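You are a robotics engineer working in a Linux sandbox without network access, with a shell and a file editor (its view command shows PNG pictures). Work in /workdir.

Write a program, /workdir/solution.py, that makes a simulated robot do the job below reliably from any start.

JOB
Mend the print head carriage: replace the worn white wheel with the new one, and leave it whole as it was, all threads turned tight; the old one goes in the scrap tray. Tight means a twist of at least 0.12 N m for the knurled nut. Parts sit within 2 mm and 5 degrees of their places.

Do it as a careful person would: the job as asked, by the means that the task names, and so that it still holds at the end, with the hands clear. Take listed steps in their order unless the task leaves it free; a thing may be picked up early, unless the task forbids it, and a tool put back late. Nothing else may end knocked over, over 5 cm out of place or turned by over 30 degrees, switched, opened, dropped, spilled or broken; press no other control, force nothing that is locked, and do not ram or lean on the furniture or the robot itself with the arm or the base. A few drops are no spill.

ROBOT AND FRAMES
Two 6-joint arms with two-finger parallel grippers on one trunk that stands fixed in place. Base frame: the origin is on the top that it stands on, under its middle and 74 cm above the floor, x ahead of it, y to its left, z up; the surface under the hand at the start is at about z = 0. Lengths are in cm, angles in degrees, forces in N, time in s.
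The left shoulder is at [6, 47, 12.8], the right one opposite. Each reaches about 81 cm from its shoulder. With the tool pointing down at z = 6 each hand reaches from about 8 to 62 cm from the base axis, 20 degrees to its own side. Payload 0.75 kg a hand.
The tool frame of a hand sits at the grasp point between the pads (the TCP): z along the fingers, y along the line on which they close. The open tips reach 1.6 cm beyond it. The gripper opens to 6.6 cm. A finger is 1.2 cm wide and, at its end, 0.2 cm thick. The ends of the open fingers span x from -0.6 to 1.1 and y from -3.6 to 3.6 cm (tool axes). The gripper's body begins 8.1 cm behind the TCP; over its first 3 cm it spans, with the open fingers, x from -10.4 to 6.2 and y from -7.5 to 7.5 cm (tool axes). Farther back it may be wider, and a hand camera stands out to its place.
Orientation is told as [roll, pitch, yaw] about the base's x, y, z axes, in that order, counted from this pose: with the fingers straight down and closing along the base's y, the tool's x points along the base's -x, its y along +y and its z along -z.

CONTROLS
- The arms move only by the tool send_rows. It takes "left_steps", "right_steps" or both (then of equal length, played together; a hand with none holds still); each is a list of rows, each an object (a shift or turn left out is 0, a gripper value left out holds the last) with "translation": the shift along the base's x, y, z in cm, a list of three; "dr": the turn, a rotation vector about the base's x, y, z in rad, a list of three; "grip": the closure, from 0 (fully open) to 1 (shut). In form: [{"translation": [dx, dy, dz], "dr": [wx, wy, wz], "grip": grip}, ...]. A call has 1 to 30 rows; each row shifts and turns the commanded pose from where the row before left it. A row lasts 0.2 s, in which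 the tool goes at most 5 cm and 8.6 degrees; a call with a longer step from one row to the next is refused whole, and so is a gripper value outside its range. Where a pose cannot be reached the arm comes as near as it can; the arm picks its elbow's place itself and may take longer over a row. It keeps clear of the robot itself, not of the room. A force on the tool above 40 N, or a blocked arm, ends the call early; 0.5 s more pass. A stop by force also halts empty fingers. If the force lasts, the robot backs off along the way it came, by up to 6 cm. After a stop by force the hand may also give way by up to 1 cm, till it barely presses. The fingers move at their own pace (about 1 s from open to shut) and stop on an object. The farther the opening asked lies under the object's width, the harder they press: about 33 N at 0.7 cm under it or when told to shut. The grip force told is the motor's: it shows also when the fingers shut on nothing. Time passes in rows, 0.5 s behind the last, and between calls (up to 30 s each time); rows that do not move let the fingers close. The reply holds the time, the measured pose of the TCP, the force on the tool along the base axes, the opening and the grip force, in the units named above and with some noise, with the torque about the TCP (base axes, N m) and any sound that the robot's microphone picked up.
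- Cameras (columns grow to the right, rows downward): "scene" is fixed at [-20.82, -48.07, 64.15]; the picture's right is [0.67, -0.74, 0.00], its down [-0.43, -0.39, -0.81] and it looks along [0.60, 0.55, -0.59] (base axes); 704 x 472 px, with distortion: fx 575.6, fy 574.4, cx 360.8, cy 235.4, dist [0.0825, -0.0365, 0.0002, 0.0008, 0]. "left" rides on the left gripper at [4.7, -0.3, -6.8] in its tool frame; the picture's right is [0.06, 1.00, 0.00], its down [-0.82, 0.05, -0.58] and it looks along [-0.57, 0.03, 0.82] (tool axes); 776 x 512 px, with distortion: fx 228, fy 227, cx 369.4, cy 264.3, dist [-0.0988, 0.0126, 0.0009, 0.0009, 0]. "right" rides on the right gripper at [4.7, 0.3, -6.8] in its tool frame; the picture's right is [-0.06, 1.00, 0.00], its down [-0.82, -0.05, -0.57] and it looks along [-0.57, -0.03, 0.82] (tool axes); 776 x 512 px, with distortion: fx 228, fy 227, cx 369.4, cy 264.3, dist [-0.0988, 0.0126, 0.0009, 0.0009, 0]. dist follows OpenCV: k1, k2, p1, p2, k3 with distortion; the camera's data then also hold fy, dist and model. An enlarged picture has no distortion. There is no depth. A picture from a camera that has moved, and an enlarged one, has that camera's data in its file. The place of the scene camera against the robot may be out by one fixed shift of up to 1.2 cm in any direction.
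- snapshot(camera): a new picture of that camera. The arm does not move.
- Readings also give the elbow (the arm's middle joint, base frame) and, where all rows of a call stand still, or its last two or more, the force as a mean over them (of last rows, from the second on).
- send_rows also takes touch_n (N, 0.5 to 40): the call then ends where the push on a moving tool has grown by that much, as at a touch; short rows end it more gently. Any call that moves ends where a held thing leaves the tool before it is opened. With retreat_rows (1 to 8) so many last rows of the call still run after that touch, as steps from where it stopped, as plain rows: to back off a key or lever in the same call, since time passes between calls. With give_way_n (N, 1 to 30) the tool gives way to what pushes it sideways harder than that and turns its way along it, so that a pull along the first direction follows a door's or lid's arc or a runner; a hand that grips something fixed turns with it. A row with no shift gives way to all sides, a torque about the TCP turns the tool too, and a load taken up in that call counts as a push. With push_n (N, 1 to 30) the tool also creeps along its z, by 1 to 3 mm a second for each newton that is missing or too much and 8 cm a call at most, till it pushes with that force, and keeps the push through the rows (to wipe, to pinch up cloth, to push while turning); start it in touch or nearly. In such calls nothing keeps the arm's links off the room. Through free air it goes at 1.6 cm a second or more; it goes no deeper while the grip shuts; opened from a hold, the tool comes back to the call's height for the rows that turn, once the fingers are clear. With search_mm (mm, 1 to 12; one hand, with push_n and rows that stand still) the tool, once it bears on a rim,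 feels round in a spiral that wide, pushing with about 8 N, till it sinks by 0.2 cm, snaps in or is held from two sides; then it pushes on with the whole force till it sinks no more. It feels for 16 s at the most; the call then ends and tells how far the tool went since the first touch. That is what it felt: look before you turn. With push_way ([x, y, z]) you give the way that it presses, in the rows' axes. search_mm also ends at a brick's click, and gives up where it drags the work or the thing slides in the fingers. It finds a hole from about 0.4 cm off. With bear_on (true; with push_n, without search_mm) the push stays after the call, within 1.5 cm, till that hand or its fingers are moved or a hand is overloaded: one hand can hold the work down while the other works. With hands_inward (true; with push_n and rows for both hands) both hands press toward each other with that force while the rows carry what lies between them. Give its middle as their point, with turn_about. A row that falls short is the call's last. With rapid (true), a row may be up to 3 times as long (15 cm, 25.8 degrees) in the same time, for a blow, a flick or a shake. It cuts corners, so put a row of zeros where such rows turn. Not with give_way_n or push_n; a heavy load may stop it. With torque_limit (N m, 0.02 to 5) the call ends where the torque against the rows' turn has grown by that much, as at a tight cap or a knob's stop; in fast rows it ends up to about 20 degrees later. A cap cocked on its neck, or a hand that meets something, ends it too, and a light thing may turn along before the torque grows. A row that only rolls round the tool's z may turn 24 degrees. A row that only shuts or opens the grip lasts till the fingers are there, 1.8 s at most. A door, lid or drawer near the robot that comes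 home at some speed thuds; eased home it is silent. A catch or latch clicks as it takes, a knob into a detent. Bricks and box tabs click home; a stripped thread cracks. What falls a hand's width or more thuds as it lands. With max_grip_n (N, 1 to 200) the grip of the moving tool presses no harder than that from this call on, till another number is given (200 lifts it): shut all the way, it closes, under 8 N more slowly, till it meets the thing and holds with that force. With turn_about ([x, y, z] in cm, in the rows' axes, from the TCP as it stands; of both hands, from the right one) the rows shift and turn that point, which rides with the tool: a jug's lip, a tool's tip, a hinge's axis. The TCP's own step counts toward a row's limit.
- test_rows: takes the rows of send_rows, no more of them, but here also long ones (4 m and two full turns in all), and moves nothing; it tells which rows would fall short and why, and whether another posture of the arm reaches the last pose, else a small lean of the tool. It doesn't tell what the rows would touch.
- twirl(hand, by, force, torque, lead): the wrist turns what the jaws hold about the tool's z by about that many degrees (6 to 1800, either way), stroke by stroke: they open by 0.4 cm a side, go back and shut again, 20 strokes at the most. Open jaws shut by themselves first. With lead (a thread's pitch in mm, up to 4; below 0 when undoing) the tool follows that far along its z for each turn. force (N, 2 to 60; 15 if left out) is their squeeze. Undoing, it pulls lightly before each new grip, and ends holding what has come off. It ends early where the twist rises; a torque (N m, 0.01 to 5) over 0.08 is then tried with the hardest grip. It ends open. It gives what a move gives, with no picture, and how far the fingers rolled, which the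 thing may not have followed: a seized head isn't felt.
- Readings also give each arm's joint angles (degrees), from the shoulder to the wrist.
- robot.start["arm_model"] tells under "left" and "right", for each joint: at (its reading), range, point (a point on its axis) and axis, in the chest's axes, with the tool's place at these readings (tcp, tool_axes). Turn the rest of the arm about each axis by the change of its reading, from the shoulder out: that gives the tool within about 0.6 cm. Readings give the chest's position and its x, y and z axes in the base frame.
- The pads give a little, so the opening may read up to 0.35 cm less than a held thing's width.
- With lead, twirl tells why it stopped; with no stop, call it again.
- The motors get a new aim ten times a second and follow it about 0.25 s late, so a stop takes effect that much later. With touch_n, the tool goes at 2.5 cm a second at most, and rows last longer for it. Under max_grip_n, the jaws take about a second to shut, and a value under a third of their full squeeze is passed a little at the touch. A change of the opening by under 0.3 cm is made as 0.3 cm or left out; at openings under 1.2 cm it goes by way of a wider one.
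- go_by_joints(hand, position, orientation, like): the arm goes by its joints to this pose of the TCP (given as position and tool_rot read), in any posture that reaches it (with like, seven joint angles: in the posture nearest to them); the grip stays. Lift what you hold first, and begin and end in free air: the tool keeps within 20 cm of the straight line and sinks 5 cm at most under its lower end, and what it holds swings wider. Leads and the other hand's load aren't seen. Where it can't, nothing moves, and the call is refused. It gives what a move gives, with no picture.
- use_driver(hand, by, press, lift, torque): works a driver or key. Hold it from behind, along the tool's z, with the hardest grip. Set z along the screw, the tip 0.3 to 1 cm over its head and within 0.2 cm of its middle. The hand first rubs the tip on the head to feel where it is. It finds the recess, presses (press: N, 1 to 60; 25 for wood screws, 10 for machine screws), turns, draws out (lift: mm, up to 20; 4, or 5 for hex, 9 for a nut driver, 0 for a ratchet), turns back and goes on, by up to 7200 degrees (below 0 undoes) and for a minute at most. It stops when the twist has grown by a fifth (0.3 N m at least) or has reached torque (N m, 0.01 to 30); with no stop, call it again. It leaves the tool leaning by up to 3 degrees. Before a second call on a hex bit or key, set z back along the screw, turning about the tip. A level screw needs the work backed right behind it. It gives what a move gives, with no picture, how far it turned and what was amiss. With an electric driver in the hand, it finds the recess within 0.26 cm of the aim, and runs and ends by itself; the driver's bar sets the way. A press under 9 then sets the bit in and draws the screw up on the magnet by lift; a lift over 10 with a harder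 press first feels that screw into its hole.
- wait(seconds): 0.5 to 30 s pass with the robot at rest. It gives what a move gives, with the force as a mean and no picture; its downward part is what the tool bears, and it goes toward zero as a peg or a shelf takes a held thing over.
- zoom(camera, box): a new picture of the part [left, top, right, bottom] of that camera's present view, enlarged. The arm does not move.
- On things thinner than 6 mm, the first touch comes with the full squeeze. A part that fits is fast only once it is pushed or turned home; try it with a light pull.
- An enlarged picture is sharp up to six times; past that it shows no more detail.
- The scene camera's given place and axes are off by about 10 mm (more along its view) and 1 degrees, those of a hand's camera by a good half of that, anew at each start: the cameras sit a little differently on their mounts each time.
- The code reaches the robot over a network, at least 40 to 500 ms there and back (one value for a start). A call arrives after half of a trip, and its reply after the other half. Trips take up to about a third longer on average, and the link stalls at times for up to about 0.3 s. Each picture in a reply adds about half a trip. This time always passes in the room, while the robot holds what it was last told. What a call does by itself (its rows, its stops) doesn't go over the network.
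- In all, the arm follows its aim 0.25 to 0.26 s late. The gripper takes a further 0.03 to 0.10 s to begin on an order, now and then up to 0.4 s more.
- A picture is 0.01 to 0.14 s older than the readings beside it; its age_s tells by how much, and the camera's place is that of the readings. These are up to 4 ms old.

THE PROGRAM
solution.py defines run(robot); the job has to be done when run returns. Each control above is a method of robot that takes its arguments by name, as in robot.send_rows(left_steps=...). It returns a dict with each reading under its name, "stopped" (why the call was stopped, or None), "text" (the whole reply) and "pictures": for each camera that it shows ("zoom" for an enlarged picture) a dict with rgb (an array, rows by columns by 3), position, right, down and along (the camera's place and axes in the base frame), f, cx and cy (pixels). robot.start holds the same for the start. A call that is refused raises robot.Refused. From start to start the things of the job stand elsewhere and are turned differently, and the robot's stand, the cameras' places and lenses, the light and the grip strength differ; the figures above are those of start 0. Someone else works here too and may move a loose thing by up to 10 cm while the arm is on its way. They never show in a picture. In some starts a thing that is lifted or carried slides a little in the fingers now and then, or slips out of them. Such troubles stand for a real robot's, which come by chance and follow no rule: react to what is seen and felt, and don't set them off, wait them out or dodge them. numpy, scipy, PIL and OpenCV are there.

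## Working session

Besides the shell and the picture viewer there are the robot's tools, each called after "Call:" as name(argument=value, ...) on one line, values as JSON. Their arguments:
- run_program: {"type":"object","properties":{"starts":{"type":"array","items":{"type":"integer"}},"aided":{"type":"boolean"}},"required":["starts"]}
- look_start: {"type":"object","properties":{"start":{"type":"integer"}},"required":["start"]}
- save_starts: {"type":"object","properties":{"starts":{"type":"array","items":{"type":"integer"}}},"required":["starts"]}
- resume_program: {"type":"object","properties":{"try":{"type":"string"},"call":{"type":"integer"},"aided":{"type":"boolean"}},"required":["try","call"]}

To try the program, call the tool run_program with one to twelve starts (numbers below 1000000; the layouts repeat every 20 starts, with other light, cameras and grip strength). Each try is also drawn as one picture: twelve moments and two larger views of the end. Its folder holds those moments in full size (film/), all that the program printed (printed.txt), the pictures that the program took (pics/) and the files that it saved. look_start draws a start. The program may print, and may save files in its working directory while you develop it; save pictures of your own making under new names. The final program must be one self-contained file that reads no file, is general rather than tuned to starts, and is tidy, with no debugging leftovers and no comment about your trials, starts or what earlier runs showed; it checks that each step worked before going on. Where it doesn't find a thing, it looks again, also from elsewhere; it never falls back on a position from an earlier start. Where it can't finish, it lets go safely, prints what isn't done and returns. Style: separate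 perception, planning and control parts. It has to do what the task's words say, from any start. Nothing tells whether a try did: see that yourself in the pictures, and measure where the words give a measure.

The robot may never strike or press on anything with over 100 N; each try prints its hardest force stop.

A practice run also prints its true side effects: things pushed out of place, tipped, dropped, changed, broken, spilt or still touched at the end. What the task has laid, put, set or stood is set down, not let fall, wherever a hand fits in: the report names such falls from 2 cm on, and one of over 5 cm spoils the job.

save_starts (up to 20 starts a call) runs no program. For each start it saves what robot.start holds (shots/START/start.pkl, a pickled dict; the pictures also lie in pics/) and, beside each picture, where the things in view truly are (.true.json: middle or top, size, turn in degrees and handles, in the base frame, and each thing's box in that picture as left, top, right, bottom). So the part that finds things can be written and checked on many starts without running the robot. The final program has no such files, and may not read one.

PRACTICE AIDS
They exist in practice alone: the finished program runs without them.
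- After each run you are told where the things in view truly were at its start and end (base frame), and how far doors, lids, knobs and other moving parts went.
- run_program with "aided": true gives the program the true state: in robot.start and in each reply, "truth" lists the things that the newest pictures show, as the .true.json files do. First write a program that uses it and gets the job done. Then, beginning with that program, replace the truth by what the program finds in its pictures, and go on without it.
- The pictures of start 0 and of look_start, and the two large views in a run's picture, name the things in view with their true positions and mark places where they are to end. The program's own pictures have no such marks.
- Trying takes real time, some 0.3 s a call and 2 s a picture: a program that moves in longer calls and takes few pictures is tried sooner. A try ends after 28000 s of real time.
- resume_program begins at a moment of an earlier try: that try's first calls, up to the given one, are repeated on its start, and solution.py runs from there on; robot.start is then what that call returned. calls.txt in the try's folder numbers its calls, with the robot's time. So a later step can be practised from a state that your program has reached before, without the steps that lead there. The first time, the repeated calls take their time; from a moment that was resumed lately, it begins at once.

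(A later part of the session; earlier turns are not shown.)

```bash
cd /workdir && cat src/50_job.py
```

```text
# ----------------------------------------------------------------------------
# Control: the steps of the job
# ----------------------------------------------------------------------------

WRIST_END = 166.0
TWIST_RISE = 0.12
OFF_AXIS = 0.14


def above(pose, height):
    return make_pose((0, 0, height)) @ pose


class Worker:
    """Carries out single steps with one arm at a time; each step raises a Mishap unless it has worked."""

    def __init__(self, robot, bench):
        self.bench, self.eyes = bench, Eyes(bench)
        self.arms = [Arm(robot, "left"), Arm(robot, "right")]
        self.arm, self.failed_picks = None, collections.Counter()

    # -- getting about

    def own_side(self, arm, x, y, z):
        return tool_pose((x, y if arm.side == "left" else -y, z), 0)

    def park(self, arm):
        goal = self.own_side(arm, 17, 35, 27)
        arm.move(*([goal] if self.bench.cradle is None else self.bench.route(arm, arm.pose, goal)), step=4)

    def use(self, arm):
        """Bring this arm into play, and the other one out of its way."""
        if self.arm not in (None, arm):
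            self.park(self.arm)
        self.arm = arm
        return arm

    def best_arm(self, *needs, among=None):
        """The arm that reaches some places best; each comes with the spare reach that it calls for."""
        def rating(arm):
            spares = [arm.spare_reach(tool_pose(place, 0)) - spare for place, spare in needs]
            worst = min(spares)
            return min(worst, 2.5) + 0.01 * worst + 0.5 * (arm is self.arm) + 3 * min(spares[0], 0)
        return max(among or self.arms, key=rating)

    def stud_need(self, part):
        return carry(self.bench.carriage @ part.seat(12.5), (0, 0, 0)), 1.5

    def onward_needs(self, part):
        """Where a part is to end, as needs of reach."""
        if part is not self.bench.worn:
            return [self.stud_need(part)]
        return [] if self.bench.tray is None else [((*self.bench.tray[:2, 3], 2.5), -6.0)]

    def travel(self, goal):
        arm = self.arm
        arm.move(*self.bench.route(arm, arm.pose, arm.within_reach(goal, 1.0)), step=3.0)
        if not arm.anchored:
            arm.anchor()

    def rise(self):
        pose = self.arm.pose
        self.arm.move(self.arm.within_reach(above(pose, max(13.0 - pose[2, 3], 0)), 0.5), step=0.8)

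    def look_down(self, place, height=CRUISE):
        """Bring the camera over a place, the hand turned so that it has room, and scan the table there."""
        arm, bench = self.arm, self.bench
        poses = [arm.within_reach(tool_pose((*place[:2], height), yaw) @ make_pose((-0.1 * height, 0, 0)), below=height)
                 for yaw in range(0, 360, 30)]
        poses = [pose for pose in poses if bench.stands_out(bench.held, pose)] or poses
        self.travel(poses[bench.best_pose(arm, poses, bench.spare)])
        return self.eyes.scan(arm, place)

    # -- surveying and seeking

    def survey(self):
        """Calibrate both arms, find the assembly, and map the table."""
        tops = []
        for arm in self.arms:
            arm.anchor()
        self.park(self.arms[1])
        for arm in self.arms:
            self.use(arm)
            mount_fit, met, views = None, False, []
            for x, y in ((25, 19), (16, 19), (35, 14), (25, 8), (30, 30)):
                if met and mount_fit.share > 0.75 and len(views) >= 3:
                    break
                arm.move(self.own_side(arm, x, y, 29), step=4)
                if not views:
                    arm.gains = white_balance(arm.snapshot())
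                if mount_fit is None or mount_fit.share < 0.88:
                    arm.open_to(4.0)
                    fit = self.eyes.fit_fingers(arm)
                    arm.open_to(WIDE_OPEN)
                    if mount_fit is None or fit.share > mount_fit.share:
                        mount_fit, arm.mount = fit, inverse(fit.pose)
                views.append((arm.snapshot(), arm.joints))
                met = met or self.eyes.meet_assembly(arm, self.eyes.top_view(arm, views[-1][0]))
            if not met:
                raise Mishap("the %s hand does not find the carriage" % arm.side)
            hand = self.eyes.hand_solids(arm)
            tops += [TopView(view, arm.pose_at(joints) @ arm.mount, 0.5, hand) for view, joints in views]
        self.read_map(tops)

    def read_map(self, tops):
        bench = self.bench
        trays = [tray for tray in map(spot_tray, tops) if tray is not None]
        if trays:
            middle = np.median([tray[:3, 3] for tray in trays], axis=0)
            bench.tray = min(trays, key=lambda tray: length(tray[:3, 3] - middle))
        spots = [spot for top in tops for spot in spot_dark_discs(top)] or [bench.cradle[:2, 3]]
        likely = max(spots, key=lambda spot: sum(length(spot - other) < 2 for other in spots)
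                     - 0.1 * length(spot - bench.cradle[:2, 3]))
        bench.spare.local = make_pose((*likely, 0))
        bench.bare = np.any([top.table for top in tops], axis=0)
        bench.find_clutter()
        #DEV
        note('map', bench.cradle[:3, 3], heading(bench.cradle), 'tray', None if bench.tray is None else bench.tray[:2, 3], 'wheel', bench.spare.local[:2, 3], np.array(spots).round(1).tolist())
        show_map(bench)
        #END

    def sight_on_table(self, part, place):
        """Look closely for a part near a place on the table, and note what is seen."""
        bench = self.bench
        pose = self.eyes.examine(self.arm, part, np.r_[place[:2], TRAY_FLOOR * bench.in_tray(place)])
        part.state, part.local = (LOST, part.local) if pose is None else (ON_TABLE, pose)
        if pose is not None and part is bench.worn and bench.in_tray(part.middle):
            part.state = IN_TRAY
        bench.find_clutter()
        return pose is not None

    def sight_on_stud(self, part):
        """Look whether a part that fell has slid down its studs."""
        self.use(self.best_arm(self.stud_need(part)))
        last = part.local
        for yaw in (0, 120):
            self.travel(self.bench.carriage @ tool_pose(part.seat(CRUISE)[:3, 3], yaw))
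            view = self.eyes.inspect(self.arm)
            part.state, part.local = ON_CARRIAGE, part.seat(NUT_FREE if part.kind is NUTS else None)
            if self.eyes.gauge_seated(self.arm, view, part):
                return True
            part.state, part.local = LOST, last
        return False

    def find(self, part):
        bench, last = self.bench, part.middle
        if last[2] > WHEEL_SEAT - 1 and self.sight_on_stud(part):
            return
        for lookout in bench.lookouts(last):
            arm = self.use(self.best_arm(((*lookout, 12.0), -6.0)))
            if arm.opening < WIDE_OPEN - 0.3:
                arm.open_to(WIDE_OPEN)
            view, _ = self.look_down(lookout, 21.0)
            for spot in self.eyes.sightings(arm, view, part, np.r_[lookout, 0], 13.0):
                if self.sight_on_table(part, spot):
                    return
                if not bench.is_heaped(spot):
                    self.use(self.best_arm(((*spot[:2], 12.0), -6.0)))
                    self.look_down(spot)
                    if self.sight_on_table(part, spot):
                        return
        raise Mishap("%s is nowhere to be seen" % part.name)

    def pick_out_worn(self, spare):
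        bench = self.bench
        self.use(self.best_arm((carry(bench.cradle, (0, 0, 15)), 1.0))).open_to(WIDE_OPEN)
        for x, yaw in ((-4, 0), (4, 180), (0, 45), (0, -45)):
            self.travel(bench.cradle @ tool_pose((x, 0, 15), yaw))
            bench.worn = self.eyes.pick_out_worn(self.arm)
            if bench.worn is not None:
                bench.worn.name, bench.worn.kind, spare.stud = "the worn wheel", WORN_WHEELS, bench.worn.stud
                return
        raise Mishap("no wheel on the carriage looks white")

    # -- gripping

    def shut_on(self, part):
        arm = self.arm
        arm.open_to(0)
        #DEV
        if not part.fills(arm.opening): note('shut', part.name, arm.opening, arm.reading('grasp_force'))
        #END
        if not part.fills(arm.opening):
            arm.open_to(part.gape)
            raise Mishap("the fingers did not close on " + part.name)

    def take_hold(self, part):
        """Shut the fingers on a part, and note how it sits between them."""
        self.arm.rest()
        self.shut_on(part)
        local = inverse(self.arm.pose) @ self.bench.pose_of(part)
        if part.kind.seat == WHEEL_SEAT and local[2, 2] > 0:
            local = local @ tipped((0, 0, WHEEL_HEIGHT), 180)
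        if part.kind.round:
            local[:3, :3] = local[:3, :3] @ about_z(-np.degrees(np.arctan2(local[1, 0], local[1, 1])))
        local[1, 3] = 0
        part.state, part.local, part.home = IN_HAND, local, False

    def feel_held(self, part):
        if not part.fills(self.arm.opening):
            raise Mishap(part.name + " slipped out of the fingers")

    def check_held(self, part):
        """Make sure that the fingers still hold a part; tells whether it is also seen how it sits in them."""
        self.feel_held(part)
        return self.eyes.gauge_held(self.arm, part)

    def let_go(self, part, state, local):
        self.arm.rest()
        self.arm.open_to(part.gape)
        part.state, part.local = state, local

    def recover(self):
        """After a mishap, take stock of what the hand holds, and get it clear of the work."""
        arm, part = self.arm, self.bench.held
        if part is not None and not part.fills(arm.opening):
            part.state, part.local = LOST, arm.pose @ part.local
        if self.bench.held is None and arm.opening < 3.2:
            arm.open_to(3.6)
        self.rise()

    # -- work on the table

    def pick_up(self, part):
        bench = self.bench
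        margins = {arm: min(bench.best_grip(arm, part)[1], 0.5) - self.failed_picks[arm] // 2 for arm in self.arms}
        able = [arm for arm in self.arms if margins[arm] == max(margins.values())]
        arm = self.use(self.best_arm(((*part.middle[:2], 2.0), -5.0), *self.onward_needs(part), among=able))
        self.failed_picks[arm] += 1
        arm.open_to(part.gape + 0.6)
        self.look_down(part.middle)
        for close in (False, True):
            if not self.sight_on_table(part, part.middle):
                raise Mishap(part.name + " is not where it was")
            if part.askew and not part.kind.round:
                raise Mishap(part.name + " lies upside down")
            goal, margin = bench.best_grip(arm, part)
            if margin < -1.5:
                raise Mishap("the hand has no room to take " + part.name)
            if not close:
                arm.move(arm.within_reach(above(goal, arm.pose[2, 3] - goal[2, 3]), 1.0),
                         arm.within_reach(above(goal, 4.5), 1.0))
        #DEV
        note('pick', part.name, arm.side, goal[:3, 3], tool_yaw(goal), lean(goal), 'room', clearance(goal, part.gape, bench.tops(goal[:3, 3], without=part)), 'spare', arm.spare_reach(goal))
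        #END
        arm.move(above(goal, 2.0), step=1.0)
        arm.settle(above(goal, 2.0), 0.15, 3)
        place, tilt = part.middle, part.tilt
        seen = self.sight_on_table(part, place)
        if not seen or length((part.middle - place)[:2]) > 0.3 or abs(part.tilt - tilt) > 45:
            raise Mishap(part.name + " has moved")
        goal = make_pose(part.middle - place) @ goal
        #DEV
        note('last look', part.middle - place)
        #END
        arm.move(above(goal, 0.1), step=0.5)
        arm.settle(goal, 0.1)
        self.take_hold(part)
        self.failed_picks.clear()
        arm.move(above(arm.pose, 2.5), step=0.8)

    def lay_down(self, part, place):
        """Set the held part down at this pose, as nearly upright as the hand can lean, let go and rise a little."""
        arm, bench = self.arm, self.bench
        slant = tipped((0, 0, 0), -np.sign(part.local[0, 2]) * max(part.tilt - STEEPEST_LEAN, 0))
        poses = [arm.within_reach(place @ make_pose(rotation=about_z(yaw)) @ slant @ inverse(part.local), 1.5)
                 for yaw in part.yaws]
        goal = poses[bench.best_pose(arm, poses, part)]
        goal = above(goal, place[2, 3] - carry(goal @ part.local, corners_of(part.kind.solids))[:, 2].min())
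        #DEV
        note('lay', part.name, arm.side, goal[:3, 3], tool_yaw(goal), lean(goal), 'room', clearance(goal, part.gape, bench.tops(goal[:3, 3], without=part)), 'spare', arm.spare_reach(goal))
        #END
        arm.move(arm.within_reach(above(goal, arm.pose[2, 3] - goal[2, 3]), 1.0), above(goal, 2.5))
        arm.settle(above(goal, 1.2), 0.25, 2)
        for _ in range(3):
            arm.move(above(goal, -0.5), step=0.3, free=[])
            if arm.pose[2, 3] < goal[2, 3] + 0.15:
                break
        #DEV
        note('down', deg(gap_between(goal, arm.pose)), truth_near(arm.reply, arm.pose @ part.local))
        #END
        self.feel_held(part)
        pose = arm.pose @ part.local
        self.let_go(part, LOST, make_pose((*pose[:2, 3], place[2, 3]), about_z(heading(pose))))
        arm.move(arm.within_reach(above(arm.pose, 4.0), 0.5), step=1.0)

    def set_aside(self, part, arms=None):
        for _ in range(4):
            place = self.bench.free_place(part, arms or [self.arm])
            if place is None:
                break
            self.look_down(place[:3, 3])
            if self.bench.is_free(place, part):
                self.check_held(part)
                self.lay_down(part, place)
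                if not self.sight_on_table(part, part.middle):
                    raise Mishap(part.name + " does not stand where it was put")
                return
        raise Mishap("there is no room on the table for " + part.name)

    def abandon(self, part):
        """Set the held part down where the table has most room."""
        place = self.bench.roomiest_place(self.arm)
        self.travel(tool_pose((*place[:2, 3], CRUISE), self.arm.bearing(place)))
        self.lay_down(part, place)
        part.state = ON_TABLE

    def scrap(self, wheel):
        arm, bench = self.arm, self.bench
        last = bench.cradle if bench.tray is None else bench.tray
        for lookout in bench.lookouts(last[:3, 3]):
            if arm.spare_reach(tool_pose((*lookout, 21.0), 0)) > -14 and self.look_down(lookout, 21.0)[1]:
                break
        else:
            raise Mishap("the scrap tray is nowhere to be seen")
        if arm.spare_reach(tool_pose((*bench.tray[:2, 3], 2.5), 0)) < -6.5:
            return self.set_aside(wheel, self.arms)
        self.look_down(bench.tray[:3, 3])
        self.check_held(wheel)
        self.lay_down(wheel, bench.tray @ make_pose((0, 0, TRAY_FLOOR)))
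        self.sight_on_table(wheel, wheel.middle)
        if wheel.state != IN_TRAY:
            raise Mishap("the worn wheel is not seen in the tray")

    # -- work on the carriage

    def gauge(self, part):
        """Look at a part on the carriage. A nut's height is counted from its turns, unless it is clearly another."""
        arm, counted = self.arm, part.local
        if not self.bench.stands_out(part, arm.pose):
            self.roll_round(part, max(range(-160, 161, 20), key=lambda wrist: (
                self.bench.stands_out(part, arm.pose_at(np.r_[arm.joints[:5], wrist])), -abs(wrist - arm.joints[5]))))
        if not self.eyes.gauge_seated(arm, self.eyes.inspect(arm), part):
            part.state, part.local = LOST, self.bench.pose_of(part)
            raise Mishap(part.name + " is not seen on the carriage")
        if part.kind is NUTS and abs(part.local[2, 3] - counted[2, 3]) < 0.1:
            part.local = counted

    def upright(self, part):
        """Pose of a part that is on its studs."""
        return self.bench.carriage @ part.seat(part.local[2, 3])

    def reach_for(self, part, wrist):
        """Bring the open fingers round a part that is on the carriage."""
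        arm, grips = self.arm, part.grips()
        grip = grips[self.bench.best_pose(arm, [self.upright(part) @ grip for grip in grips], part, False, wrist)]
        goal = self.upright(part) @ grip
        self.travel(above(goal, 13.0 - goal[2, 3]))
        arm.open_to(part.gape)
        self.gauge(part)
        goal = self.upright(part) @ grip
        arm.settle(above(goal, 12.6 - goal[2, 3]), 0.15, 3)
        arm.move(above(goal, 0.1), step=0.6)
        arm.settle(goal, 0.07)

    def centre_on(self, nut, offset, tips=NUTS.tips):
        """Bring the open fingers to rest round a nut, with its axis this far along the pads."""
        arm = self.arm
        goal = tool_pose(carry(self.upright(nut), (0, 0, tips + FINGER_REACH)), tool_yaw(arm.pose))
        if arm.settle(goal @ make_pose((-offset, 0, 0)), 0.08, 12, tip=(0, 0, 1.0)) > 0.25:
            raise Mishap("the hand does not come to rest round " + nut.name)

    def roll_round(self, nut, wrist):
        """Turn the open fingers round a nut, with their tips well above the brace. Gives the twist."""
        if self.arm.pose[2, 3] - FINGER_REACH < NUT_SEAT + 0.48:
            self.centre_on(nut, OFF_AXIS)
        return self.arm.roll_to(wrist)

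    def pad_offset(self, nut):
        """Where along the pads a nut on its stud lies."""
        return carry(inverse(self.arm.pose) @ self.upright(nut), (0, 0, 1.0))[0]

    def grip_nut(self, nut, angle):
        """Grip a nut near the wrist's axis, with room in the wrist to turn it by this angle."""
        arm = self.arm
        if abs(arm.joints[5] + angle) > WRIST_END + 4:
            self.roll_round(nut, -np.sign(angle) * WRIST_END)
        for _ in range(4):
            #DEV
            n0 = ROBOT[0].n
            #END
            self.centre_on(nut, OFF_AXIS)
            self.shut_on(nut)
            #DEV
            self.centred = (ROBOT[0].n - n0 - 1, carry(inverse(arm.pose) @ self.upright(nut), (0, 0, 1.0)))
            #END
            if abs(self.pad_offset(nut) - OFF_AXIS - 0.03) < 0.17:
                return
            arm.open_to(nut.gape)
        raise Mishap("the fingers do not get a good hold of " + nut.name)

    def turn_nut(self, nut, angle, step=23.0):
        """Turn the gripped nut by about this angle. Gives the twist that the wrist reads."""
        arm, begin = self.arm, self.arm.joints[5]
        twist = arm.roll_to(np.clip(begin + angle, -WRIST_END, WRIST_END), step, gripping=True)
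        sunk = (arm.joints[5] - begin) / 360 * THREAD_PITCH
        nut.local = nut.seat(np.clip(nut.local[2, 3] - sunk, NUT_SEAT, NUT_FREE))
        #DEV
        note('turn', round(arm.joints[5] - begin), 'twist', twist, arm.opening, self.centred, carry(inverse(arm.pose) @ self.upright(nut), (0, 0, 1.0)), truth_near(arm.reply, self.bench.pose_of(nut)), arm.reply.get('sound', ''))
        #END
        if not nut.fills(arm.opening):
            raise Mishap("the fingers slid off " + nut.name)
        return twist

    def stroke(self, nut, angle):
        """Grip a nut, turn it and let go. Gives the twist."""
        self.grip_nut(nut, angle)
        twist = self.turn_nut(nut, angle)
        self.arm.open_to(nut.gape + 0.8)
        return twist

    def thread_left(self, nut):
        """The angle by which a nut is short of its seat, as its height shows."""
        return (nut.local[2, 3] - NUT_SEAT) / THREAD_PITCH * 360

    def unscrew(self, nut):
        """Turn a nut until it has run off its thread."""
        if self.thread_left(nut) < 300:
            self.grip_nut(nut, -100)
            self.turn_nut(nut, -45, step=8.0)
            self.arm.open_to(nut.gape + 0.8)
        for _ in range(5):
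            needed = int(np.ceil(((NUT_FREE - nut.local[2, 3]) / THREAD_PITCH * 360 + 80) / (2 * WRIST_END)))
            for _ in range(np.clip(needed, 1, 4)):
                self.stroke(nut, -2 * WRIST_END)
            self.gauge(nut)
            if needed <= 4 and nut.local[2, 3] > NUT_FREE - 0.06:
                return
        raise Mishap(nut.name + " does not come loose")

    def tighten(self, nut):
        """Run a nut down, the last turn in short steps, until the twist stays well above that of free running."""
        arm = self.use(self.best_arm(self.stud_need(nut)))
        if length((inverse(arm.pose) @ self.upright(nut))[:3, 3] - [0, 0, nut.kind.tips + FINGER_REACH]) > 1.0:
            self.reach_for(nut, -150)
        arm.open_to(nut.gape + 0.8)
        idle, twists = [self.roll_round(nut, angle - WRIST_END) for angle in (0, 8, 16, 24)][1:], []
        for _ in range(14):
            self.gauge(nut)
            if self.thread_left(nut) > 400:
                idle.append(self.stroke(nut, min(self.thread_left(nut) - 280, 2 * WRIST_END)))
            elif self.draw_tight(nut, twists, np.median(idle) + TWIST_RISE):
                self.gauge(nut)
                if self.thread_left(nut) < 400:
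                    nut.home = True
                    return self.rise()
        raise Mishap(nut.name + " does not get tight")

    def draw_tight(self, nut, twists, firm_twist):
        """One stroke in short steps, whose twists join the list; tells whether the last six were firm on average."""
        arm, firm = self.arm, False
        self.grip_nut(nut, 300)
        while not firm and arm.joints[5] < WRIST_END - 10 and abs(self.pad_offset(nut) - PAD_MIDDLE) < 0.4:
            twists.append(self.turn_nut(nut, 15, step=9.0))
            firm = len(twists) >= 6 and np.mean(twists[-6:]) > firm_twist
        arm.rest()
        arm.open_to(nut.gape + 0.8)
        return firm

    def over_studs(self, part, height, yaw=0.0):
        """Pose of the tool that holds a part on the line of its studs, with its underside at this height."""
        return self.bench.carriage @ part.seat(height) @ make_pose(rotation=about_z(yaw)) @ inverse(part.local)

    def held_height(self, part):
        return (inverse(self.bench.carriage) @ self.arm.pose @ part.local)[2, 3]

    def held_yaw(self, part):
        return heading(inverse(self.bench.carriage) @ self.arm.pose @ part.local) if part.kind.round else 0.0

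    def lead_down(self, part, depth=None):
        """Slide the held part down its studs as far as it goes freely, and let go."""
        arm, yaw = self.arm, self.held_yaw(part)
        depth = depth or (NUT_FREE if part.kind is NUTS else part.kind.seat)
        aim = self.held_height(part)
        for _ in range(16):
            height = self.held_height(part)
            if height < depth + 0.15:
                break
            aim = max(min(max(height - 0.5, depth - 0.15), aim - 0.15), height - 1.0)
            arm.follow([self.over_studs(part, aim, yaw)], lead=0.85, free=[])
            #DEV
            note('  down', self.held_height(part), aim, deg(gap_between(self.over_studs(part, self.held_height(part), yaw), arm.pose)))
            #END
        #DEV
        note('  end', deg(gap_between(self.over_studs(part, depth, yaw), arm.pose)), truth_near(arm.reply, arm.pose @ part.local))
        #END
        self.let_go(part, ON_CARRIAGE, part.seat(depth))

    def draw_off(self, part):
        """Draw a part up off its studs; it is put back if the carriage comes along."""
        arm, bench = self.arm, self.bench
        self.take_hold(part)
        carriage, start, yaw = bench.carriage, self.held_height(part), self.held_yaw(part)
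        for _ in range(30):
            height = self.held_height(part)
            if height > STUD_TOP + 0.4:
                return
            step = 0.25 if height < start + 0.35 else 0.45
            arm.follow([self.over_studs(part, height + step, yaw)], free=arm.UPPER_ARM)
            self.eyes.inspect(arm)
            bench.carriage = carriage
            #DEV
            note('  up', self.held_height(part), deg(gap_between(self.over_studs(part, self.held_height(part), yaw), arm.pose)))
            #END
            if self.eyes.raised > 0.28:
                break
        #DEV
        note('caught', self.eyes.raised, truth_near(arm.reply, arm.pose @ part.local))
        #END
        self.lead_down(part, start)
        raise Mishap(part.name + " does not come off its studs")

    def take_off(self, part):
        bench = self.bench
        arm = self.use(self.best_arm(self.stud_need(part), *self.onward_needs(part)))
        if part.kind is NUTS:
            self.reach_for(part, 150)
            self.unscrew(part)
            self.centre_on(part, PAD_MIDDLE, NUT_CARRYING_TIPS)
        else:
            self.reach_for(part, arm.wrist_at(bench.cradle @ tool_pose((0, 0, 0), 0)))
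        self.draw_off(part)

    def put_on(self, part):
        """Bring the held part over its studs, feel it onto their tips and lead it down."""
        arm, bench = self.arm, self.bench
        yaws = [yaw for yaw in part.yaws if bench.stands_out(part, self.over_studs(part, STUD_TOP, yaw))] or part.yaws
        poses = [self.over_studs(part, STUD_TOP + 1.0, yaw) for yaw in yaws]
        wrist = -150 if part.kind is NUTS else arm.wrist_at(bench.cradle @ tool_pose((0, 0, 0), 0))
        best = bench.best_pose(arm, poses, part, False, wrist)
        if arm.spare_reach(poses[best]) < 1.0:
            return self.set_aside(part, self.arms)
        yaw = yaws[best]
        self.travel(above(poses[best], 0.8))
        arm.settle(poses[best], 0.2, 2)
        for _ in range(8):
            self.eyes.inspect(arm)
            if not self.check_held(part):
                raise Mishap(part.name + " is not seen in the fingers")
            tip = part.local[:3, 3]
            aside = arm.settle(self.over_studs(part, STUD_TOP + 0.3, yaw), 0.045, 10, tip)
            #DEV
            note('over', aside, deg(gap_between(self.over_studs(part, STUD_TOP + 0.3, yaw), arm.pose)), truth_near(arm.reply, arm.pose @ part.local))
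            #END
            for _ in range(3):
                goal = self.over_studs(part, STUD_TOP - 0.5, yaw)
                if length((carry(goal, tip) - carry(arm.pose, tip))[:2]) > 0.1:
                    break
                arm.nudge(goal, arm.SHOULDER, tip, rows=4, free=[])
                #DEV
                note('  in', deg(gap_between(self.over_studs(part, STUD_TOP, yaw) @ part.local, arm.pose @ part.local)), truth_near(arm.reply, arm.pose @ part.local))
                #END
                if self.held_height(part) < STUD_TOP - 0.36:
                    return self.lead_down(part)
            arm.move(self.over_studs(part, STUD_TOP + 0.6, yaw), step=0.4)
        raise Mishap(part.name + " does not go onto its studs")

    def seat(self, part):
        """See that a wheel or the brace has gone all the way down; if not, lead it down again."""
        self.rise()
        self.gauge(part)
        if part.local[2, 3] > part.kind.seat + 0.2:
            self.reach_for(part, None)
            self.take_hold(part)
            self.lead_down(part)
            raise Mishap(part.name + " had stuck on its studs")
        part.home = True
```

```bash
cd /workdir && cat src/00_head.py src/10_model.py src/20_fit.py
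```

```text
import collections
import copy

import cv2
import numpy as np
from scipy.spatial import ConvexHull
from scipy.spatial.transform import Rotation


# ----------------------------------------------------------------------------
# Geometry (lengths in cm; a pose is a 4 x 4 matrix)
# ----------------------------------------------------------------------------

def make_pose(position=(0, 0, 0), rotation=None):
    pose = np.eye(4)
    pose[:3, 3] = position
    if rotation is not None:
        pose[:3, :3] = rotation
    return pose


def turn(vector):
    """Rotation matrix of a rotation vector (rad)."""
    return cv2.Rodrigues(np.array(vector, float))[0]


def turn_vector(rotation):
    return Rotation.from_matrix(rotation).as_rotvec()


def about_z(degrees):
    return turn([0, 0, np.radians(degrees)])


def tipped(position, degrees):
    """A pose that is turned about the y axis."""
    return make_pose(position, turn([0, np.radians(degrees), 0]))


def inverse(pose):
    return make_pose(-pose[:3, :3].T @ pose[:3, 3], pose[:3, :3].T)


def carry(pose, points):
    return np.asarray(points, float) @ pose[:3, :3].T + pose[:3, 3]


def gap_between(start, goal):
    """Shift and rotation vector that lead from one pose to another."""
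    return np.r_[goal[:3, 3] - start[:3, 3], turn_vector(goal[:3, :3] @ start[:3, :3].T)]


def length(vector):
    return float(np.linalg.norm(vector))


def wrap(degrees, period=360.0):
    return (degrees + period / 2) % period - period / 2


def heading(pose):
    """Direction of a pose's x axis about the vertical, in degrees."""
    return float(np.degrees(np.arctan2(pose[1, 0], pose[0, 0])))


def lean(pose):
    """Angle between a pose's z axis and the vertical line, in degrees."""
    return float(np.degrees(np.arccos(min(1.0, abs(pose[2, 2])))))


POINTING_DOWN = np.diag([-1.0, 1.0, -1.0])


def tool_pose(position, yaw):
    """Pose of a tool that points straight down."""
    return make_pose(position, about_z(yaw) @ POINTING_DOWN)


def tool_yaw(pose):
    return wrap(heading(pose) + 180)


# ----------------------------------------------------------------------------
# Shapes of the things of the job
# ----------------------------------------------------------------------------

TABLE, ORANGE, TEAL, RED, METAL, BLACK, UNKNOWN = range(7)
PAINT_COLOURS = {TABLE: (180, 150, 110), ORANGE: (195, 110, 25), TEAL: (20, 115, 115), RED: (165, 25, 35),
                 METAL: (140, 143, 148), BLACK: (30, 30, 32), UNKNOWN: (100, 100, 100)}


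class Solid:
    """A convex piece of one paint. The outline of a traced one is used for fitting."""

    def __init__(self, corners, paint, traced=True):
        self.corners, self.paint, self.traced = np.array(corners, float), paint, traced
        self.faces = np.unique(np.round(ConvexHull(self.corners).equations, 6), axis=0)

    def placed(self, pose, **changes):
        twin = copy.copy(self)
        normals = self.faces[:, :3] @ pose[:3, :3].T
        twin.corners = carry(pose, self.corners)
        twin.faces = np.c_[normals, self.faces[:, 3] - normals @ pose[:3, 3]]
        vars(twin).update(changes)
        return twin


def placed(solids, pose, **changes):
    return [solid.placed(pose, **changes) for solid in solids]


def corners_of(solids):
    return np.concatenate([solid.corners for solid in solids])


def block(xs, ys, zs, paint, traced=True):
    return Solid([(x, y, z) for x in xs for y in ys for z in zs], paint, traced)


def circle(radius, height, count=32, at=(0, 0)):
    angles = np.arange(count) * 2 * np.pi / count
    return np.c_[at[0] + radius * np.cos(angles), at[1] + radius * np.sin(angles), np.full(count, height)]


def drum(profile, paint, at=(0, 0), traced=True):
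    """A round piece, given as (radius, height) pairs."""
    return Solid(np.concatenate([circle(r, z, at=at) for r, z in profile]), paint, traced)


# Each part's frame has its origin at the middle of its underside. The cradle and the
# carriage share an origin on the table; x runs from the single stud to the pair.
STUDS = np.array([(-3.0, 0.0), (3.0, -2.6), (3.0, 2.6)])
STUD_TOP, WHEEL_SEAT, BRACE_SEAT = 9.5, 5.5, 6.52
NUT_SEAT, NUT_FREE, THREAD_PITCH = 8.36, 8.83, 0.08
WHEEL_RADIUS, WHEEL_HEIGHT = 1.2, 1.02
NUT_RADIUS, NUT_HEIGHT, NUT_HEAD = 1.022, 1.42, 0.57
BRACE_HEIGHT, BRACE_BAR, BRACE_WIDTH = 1.85, 0.9, 1.58

CRADLE = [block((-5.8, 5.8), (-6.19, 6.19), (0, 0.43), ORANGE)] + [
    piece for a in (-1, 1) for b in (-1, 1) for piece in (
        block((a * 3.45, a * 5.01), (b * 3.03, b * 4.6), (0.43, 4.39), ORANGE),
        block((a * 4.48, a * 5.01), (b * 3.03, b * 4.6), (4.39, 5.02), ORANGE),
        block((a * 3.45, a * 5.01), (b * 4.07, b * 4.6), (4.39, 5.02), ORANGE))]
CARRIAGE = [block((-4.35, 4.35), (-3.94, 3.94), (4.39, 4.76), METAL),
            block((-4.4, 3.0), (-2.3, 2.3), (1.1, 4.39), UNKNOWN, traced=False)] + [
    drum(profile, METAL, stud) for stud in STUDS
    for profile in ([(0.47, 4.76), (0.47, WHEEL_SEAT)], [(0.25, WHEEL_SEAT), (0.25, 9.35), (0.15, STUD_TOP)])]
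WHEEL_PROFILE = [(0.94, 0), (WHEEL_RADIUS, 0.24), (WHEEL_RADIUS, 0.77), (0.94, WHEEL_HEIGHT)]
RINGS = [(0.8, METAL), (0.678, BLACK), (0.424, METAL), (0.28, UNKNOWN)]
BEARING = [drum([(radius, 1.027 + 0.003 * layer), (radius, 1.028 + 0.003 * layer)], paint, traced=paint != UNKNOWN)
           for layer, (radius, paint) in enumerate(RINGS)]
SHADED_BEARING = placed(BEARING[:1], np.eye(4), paint=BLACK)
WHEEL = [drum(WHEEL_PROFILE, BLACK)] + BEARING
WORN_WHEEL = [drum(WHEEL_PROFILE, METAL)] + BEARING
NUT = [drum([(0.56, 0.04), (0.56, NUT_HEAD)], RED), drum([(NUT_RADIUS, NUT_HEAD), (NUT_RADIUS, NUT_HEIGHT)], RED)]
BRACE = [block((-2.4, 3.0), (-0.79, 0.79), (BRACE_BAR, 1.83), TEAL),
         block((2.21, 3.79), (-1.98, 1.98), (BRACE_BAR, 1.83), TEAL)] + [
    drum(profile, TEAL, stud) for stud in STUDS
    for profile in ([(0.51, 0), (0.51, 0.84)], [(0.905, 0.84), (0.905, BRACE_HEIGHT)])]

TRAY_FLOOR, TRAY_RIM = 0.4, 2.2
TRAY = [block((-5.5, 5.5), (-4.25, 4.25), (0, TRAY_FLOOR), RED)] + [
    wall for side in (-1, 1) for wall in (block((side * 5.2, side * 5.5), (-4.25, 4.25), (0, TRAY_RIM), RED),
                                          block((-5.5, 5.5), (side * 3.95, side * 4.25), (0, TRAY_RIM), RED))]

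FINGER_REACH, PAD_MIDDLE, WIDE_OPEN = 1.6, 0.27, 6.6
FINGER_END = [(x, y, FINGER_REACH) for x in (-0.17, 0.833) for y in (-0.007, 0.164)]
FINGER_MIDDLE = [(x, y, -1.5) for x in (-1.27, 1.423) for y in (0.301, 1.584)]
FINGER_ROOT = [(x, y, -4.8) for x in (-2.5, 2.1) for y in (0.55, 4.5)]
FINGER = [Solid(FINGER_END + FINGER_MIDDLE, BLACK), Solid(FINGER_MIDDLE + FINGER_ROOT, BLACK, traced=False)]

# paint: the main colour; width: between the fingers; tips: how far above its underside the fingertips
# end in a grip; seat: the height of its underside on the carriage; search: how far its edges are sought;
# stances: how it can rest with its middle over the origin, upright first;
# shaded: how it looks where its bright metal mirrors the dark hand.
Kind = collections.namedtuple("Kind", "solids paint width height radius tips seat round search stances shaded",
                              defaults=[None])
NUTS = Kind(NUT, RED, 2 * NUT_RADIUS, NUT_HEIGHT, NUT_RADIUS, 0.66, NUT_SEAT, True, 0.35,
            [np.eye(4), tipped((-0.6, 0, 0.36), 47), tipped((-0.85, 0, NUT_RADIUS), 90),
             tipped((0, 0, NUT_HEIGHT), 180)])
WHEELS = Kind(WHEEL, BLACK, 2 * WHEEL_RADIUS, WHEEL_HEIGHT, WHEEL_RADIUS, 0.15, WHEEL_SEAT, True, 0.17,
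              [np.eye(4), tipped((-WHEEL_HEIGHT / 2, 0, WHEEL_RADIUS), 90)])
WORN_WHEELS = WHEELS._replace(solids=WORN_WHEEL, paint=METAL, shaded=WORN_WHEEL[:1] + SHADED_BEARING)
BRACES = Kind(BRACE, TEAL, BRACE_WIDTH, BRACE_HEIGHT, 4.9, 0.7, BRACE_SEAT, False, 0.6,
              [make_pose((-1.3, 0, 0)), tipped((1.3, 0, BRACE_HEIGHT), 180)])


def fingers(opening):
    """Both fingers in the tool's frame."""
    return [solid for side in (-1, 1)
            for solid in placed(FINGER, make_pose((0, side * opening / 2, 0), np.diag([1.0, side, 1.0])))]


# ----------------------------------------------------------------------------
# Perception: pictures and model fitting
# ----------------------------------------------------------------------------

class View:
    """A picture without distortion; `read` is its camera's pose by the readings."""

    def __init__(self, picture, gains=(1, 1, 1)):
        rgb, self.f = picture["rgb"], float(picture["f"])
        self.centre = np.array([picture["cx"], picture["cy"]], float)
        if picture.get("dist") is not None:
            cx, cy = self.centre
            lens = np.array([[self.f, 0, cx], [0, picture["fy"], cy], [0, 0, 1]])
            plain = np.array([[self.f, 0, cx], [0, self.f, cy], [0, 0, 1]])
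            rgb = cv2.undistort(rgb, lens, np.array(picture["dist"], float), None, plain)
        self.rgb = rgb * np.array(gains, np.float32)
        self.size = np.array(rgb.shape[1::-1])
        #DEV
        self.marks = []
        #END
        axes = np.array([picture["right"], picture["down"], picture["along"]], float).T
        self.read = make_pose(picture["position"], Rotation.from_matrix(axes).as_matrix())

    def pixels(self, points):
        """Pixels of points given in the camera's frame."""
        return self.centre + self.f * points[..., :2] / np.maximum(points[..., 2:], 1e-3)

    def rays(self, pixels):
        flat = (np.asarray(pixels, float) - self.centre) / self.f
        return np.concatenate([flat, np.ones_like(flat[..., :1])], axis=-1)

    def holds(self, pixels, margin=0):
        return np.all((pixels >= margin) & (pixels <= self.size - 1 - margin), axis=-1)

    def colours(self, pixels):
        grid = np.asarray(pixels, np.float32)
        return cv2.remap(self.rgb, grid[..., 0], grid[..., 1], cv2.INTER_LINEAR,
                         borderMode=cv2.BORDER_REPLICATE)


def white_balance(view):
    """Gains that give the table, which fills the top of this view, its usual colour."""
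    width, height = view.size
    table = np.median(view.rgb[:height // 3, width // 5:-width // 5].reshape(-1, 3), axis=0)
    gains = np.array(PAINT_COLOURS[TABLE]) / np.maximum(table, 1)
    return gains / gains.mean()


def tint(rgb):
    """Redness, yellowness and a damped brightness of colours."""
    rgb = np.asarray(rgb, np.float32) + 6.0
    total = rgb.sum(axis=-1)
    return np.stack([(rgb[..., 0] - rgb[..., 1]) / total, (rgb[..., 1] - rgb[..., 2]) / total,
                     0.1 * np.log(total)], axis=-1)


PAINT_TINTS = tint([PAINT_COLOURS[paint] for paint in range(len(PAINT_COLOURS))])
EDGE_TRUST = 0.1


class Stage:
    """What a view would show of some solids, given in the camera's frame."""

    def __init__(self, view, solids):
        self.view = view
        self.items = [(solid, view.pixels(solid.corners)) for solid in solids if solid.corners[:, 2].min() > 0.1]

    def cast(self, pixels):
        """Paint and depth at these pixels."""
        paint, depth = np.full(len(pixels), TABLE), np.full(len(pixels), np.inf)
        rays = self.view.rays(pixels)
        for solid, flat in self.items:
            low, high = flat.min(axis=0), flat.max(axis=0)
            near = np.flatnonzero((pixels[:, 0] >= low[0]) & (pixels[:, 0] <= high[0])
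                                  & (pixels[:, 1] >= low[1]) & (pixels[:, 1] <= high[1]))
            if not len(near):
                continue
            slope = rays[near] @ solid.faces[:, :3].T
            slope[slope == 0] = 1e-12
            reach = -solid.faces[:, 3] / slope
            enter = np.where(slope < 0, reach, -np.inf).max(axis=1)
            leave = np.where(slope > 0, reach, np.inf).min(axis=1)
            hit = (enter < leave) & (enter < depth[near])
            paint[near[hit]], depth[near[hit]] = solid.paint, enter[hit]
        return paint, depth

    def outline(self, spacing, clear=2.5):
        """Visible points on the traced outlines where two paints meet.

        Gives the points, their outward normals in the picture, and the paints inside and outside."""
        found = [(np.zeros((0, 3)), np.zeros((0, 2)), np.zeros(0, int))]
        for solid, flat in self.items:
            if not solid.traced:
                continue
            ring = cv2.convexHull(flat.astype(np.float32), returnPoints=False)[:, 0]
            ring = np.append(ring, ring[0])
            steps = np.diff(flat[ring], axis=0)
            spans = np.linalg.norm(steps, axis=1) + 1e-9
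            ends = np.cumsum(spans)
            at = np.arange(spacing / 2, ends[-1], max(spacing, ends[-1] / 1500))
            side = np.searchsorted(ends, at)
            rest = ((ends[side] - at) / spans[side])[:, None]
            points = solid.corners[ring[side]] * rest + solid.corners[ring[side + 1]] * (1 - rest)
            normals = steps[side][:, ::-1] * [1, -1] / spans[side, None]
            found.append((points, normals, np.full(len(at), solid.paint)))
        columns = [np.concatenate(column) for column in zip(*found)]
        shown = self.view.holds(self.view.pixels(columns[0]), clear + 2)
        points, normals, inner = [column[shown] for column in columns]
        probes = self.view.pixels(points) + np.array([-clear, -0.6, 0.6, clear])[:, None, None] * normals
        paint, depth = [a.reshape(4, len(points)) for a in self.cast(probes.reshape(-1, 2))]
        good = ((paint[0] == inner) & (paint[1] == inner) & (paint[2] == paint[3])
                & (paint[2] != inner) & (paint[2] != UNKNOWN)
                & (np.abs(depth[1] - points[:, 2]) < 0.5) & (depth[2] > points[:, 2] - 0.1))
        return points[good], normals[good], inner[good], paint[2][good]


def find_edges(view, pixels, normals, inner, outer, reach):
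    """Offsets along the normals to the nearest change between the two paints, and their weights."""
    width = 3
    along = np.arange(-reach - width - 1, reach + width + 2)
    lines = pixels[:, None] + along[None, :, None] * normals[:, None]
    tangents = (normals[:, ::-1] * [1, -1])[:, None]
    rgb = sum(view.colours(lines + side * tangents) for side in (-1.5, 0, 1.5)) / 3
    wanted = PAINT_TINTS[inner] - PAINT_TINTS[outer]
    contrast = np.linalg.norm(wanted, axis=1)
    level = np.einsum("nlc,nc->nl", tint(rgb), wanted / contrast[:, None] ** 2)
    spots = np.arange(width + 1, len(along) - width - 1)
    step = sum(level[:, spots - k] - level[:, spots + k] for k in range(1, width + 1)) / width
    favour = 1 - 0.35 * (along[spots] / (reach + 1.0)) ** 2
    best = np.argmax(np.minimum(step, 0.6 + 0.3 * step) * favour, axis=1)
    rows = np.arange(len(pixels))
    strength = step[rows, best]
    window = rgb[rows[:, None], spots[best][:, None] + np.arange(-width - 1, width + 2)]
    change = window[:, :2].mean(axis=1) - window[:, -2:].mean(axis=1)
    slope = np.maximum(np.einsum("nlc,nc->nl", -np.diff(window, axis=1), change), 0) ** 2 + 1e-9
    middles = np.arange(-width - 0.5, width + 1)
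    offsets = along[spots][best] + slope @ middles / slope.sum(axis=1)
    weights = np.clip((strength - 0.2) / 0.3, 0, 1)
    return offsets, weights * view.holds(pixels + offsets[:, None] * normals, width)


Fit = collections.namedtuple("Fit", "pose spread share count")


def fit_pose(view, solids, pose, leeway, others=(), search=0.15, spacing=4.0):
    """Move a body, posed in the camera's frame, until its outline lies on the picture's edges.

    `leeway` is the expected error along and about the body's own axes (cm, degrees), and `search` how
    far aside edges are sought (cm). The result holds the pose, its covariance, and the share and
    number of outline points that lie on an edge."""
    scale = view.f / max(carry(pose, corners_of(solids))[:, 2].mean(), 3.0)
    widest, finest = np.clip(search * scale, 5, 40), max(3, 0.05 * scale)
    reaches = np.geomspace(widest, finest, 2 + int(2.5 * np.log(max(widest / finest, 1)))).round().astype(int)
    prior = np.diag(1 / (np.array(leeway, float) * [1, 1, 1, *np.radians([1, 1, 1])]) ** 2)
    hiding = placed(others, np.eye(4), traced=False)
    first, result = pose, Fit(pose, np.linalg.inv(prior), 0.0, 0)
    for reach in reaches:
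        points, normals, inner, outer = Stage(view, placed(solids, pose) + hiding).outline(spacing)
        if len(points) < 8:
            return result._replace(share=0.0, count=0)
        offsets, weights = find_edges(view, view.pixels(points), normals, inner, outer, reach)
        pull = np.c_[normals, -(normals * points[:, :2]).sum(axis=1) / points[:, 2]] * view.f / points[:, 2:]
        pull = pull @ pose[:3, :3]
        slope = np.c_[pull, np.cross(carry(inverse(pose), points), pull)]
        back = gap_between(np.eye(4), inverse(pose) @ first)
        step = np.zeros(6)
        for stage in range(8):
            misses = offsets - slope @ step
            trust = EDGE_TRUST * weights / (1 + (misses / max(0.7, 0.5 * reach * 0.7 ** stage)) ** 2)
            information = (slope.T * trust) @ slope + prior
            step = np.linalg.solve(information, (slope.T * trust) @ offsets + prior @ back)
        pose = pose @ make_pose(step[:3], turn(step[3:]))
        hits = (np.abs(offsets - slope @ step) < finest / 2) & (weights > 0.3)
        result = Fit(pose, np.linalg.inv(information), float(hits.mean()), int(hits.sum()))
    #DEV
    view.marks.append((view.pixels(points), normals, offsets, hits))
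    #END
    return result


def fit_part(view, kind, pose, leeway, others, search, pivot=np.eye(4)):
    """Fit a part in whichever of its looks suits best; the leeway is about a pivot, posed in the part's frame."""
    fit = max((fit_pose(view, placed(solids, inverse(pivot)), pose @ pivot, leeway, others, search)
               for solids in (kind.solids, kind.shaded) if solids), key=lambda fit: fit.count)
    return fit._replace(pose=fit.pose @ inverse(pivot))


def colour_classes(rgb):
    """Masks of the orange, teal and red pixels."""
    redness, yellowness, _ = np.moveaxis(tint(rgb), -1, 0)
    return {ORANGE: (yellowness > 0.135) & (redness > 0.15), TEAL: redness < -0.1,
            RED: (redness > 0.27) & (yellowness < 0.08)}


def centre_on_colours(view, solids, pose, others=(), reach=120, cell=6):
    """Swing a body about the camera until its coloured areas cover those of the picture."""
    grid = np.mgrid[0:view.size[1]:cell, 0:view.size[0]:cell][::-1].transpose(1, 2, 0).astype(float)
    paint = Stage(view, placed(solids, pose) + list(others)).cast(grid.reshape(-1, 2))[0].reshape(grid.shape[:2])
    seen, pad = colour_classes(view.rgb[::cell, ::cell]), reach // cell
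    wanted = np.dstack([(paint == key) * gain for key, gain in ((ORANGE, 1), (TEAL, 2), (RED, 1))])
    shown = np.pad(np.dstack([seen[key] for key in (ORANGE, TEAL, RED)]) - 0.2, ((pad, pad), (pad, pad), (0, 0)))
    match = cv2.matchTemplate(shown.astype(np.float32), wanted.astype(np.float32), cv2.TM_CCORR)
    _, best, _, where = cv2.minMaxLoc(match)
    middle = carry(pose, corners_of(solids).mean(axis=0))
    moved = view.rays(view.pixels(middle) + (np.array(where) - pad) * cell)
    swing = turn(np.cross(middle / length(middle), moved / length(moved)))
    return make_pose(rotation=swing) @ pose, best / max(wanted.sum(), 1)


def find_fingers(view, opening, guess):
    """Pose of the tool in the camera's frame, from the dark outline of its fingers."""
    solids = fingers(opening)
    points, normals, _, _ = Stage(view, placed(solids, guess)).outline(14)
    dark = np.clip(1.7 - view.rgb.max(axis=2) / 60, 0, 1)
    pose = guess
    for span, step in ((1.7, 0.17), (0.2, 0.04)):
        blur = max(2.0, 0.6 * step * view.f / length(guess[:3, 3]))
        smooth = cv2.GaussianBlur(dark, (0, 0), blur)
        ticks = np.arange(-span, span + step / 2, step)
        shifts = np.stack(np.meshgrid(ticks, ticks, ticks), axis=-1).reshape(-1, 3) + (pose - guess)[:3, 3]
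        pixels = view.pixels(points + shifts[:, None])
        inside, outside = [cv2.remap(smooth, (pixels + side * 1.5 * blur * normals).astype(np.float32), None,
                                     cv2.INTER_LINEAR, borderMode=cv2.BORDER_REPLICATE) for side in (-1, 1)]
        pose = make_pose(shifts[np.argmax((inside - outside).sum(axis=1))]) @ guess
    return fit_pose(view, solids, pose, (0.6, 0.6, 0.6, 0.5, 0.5, 0.5), search=0.13)
```

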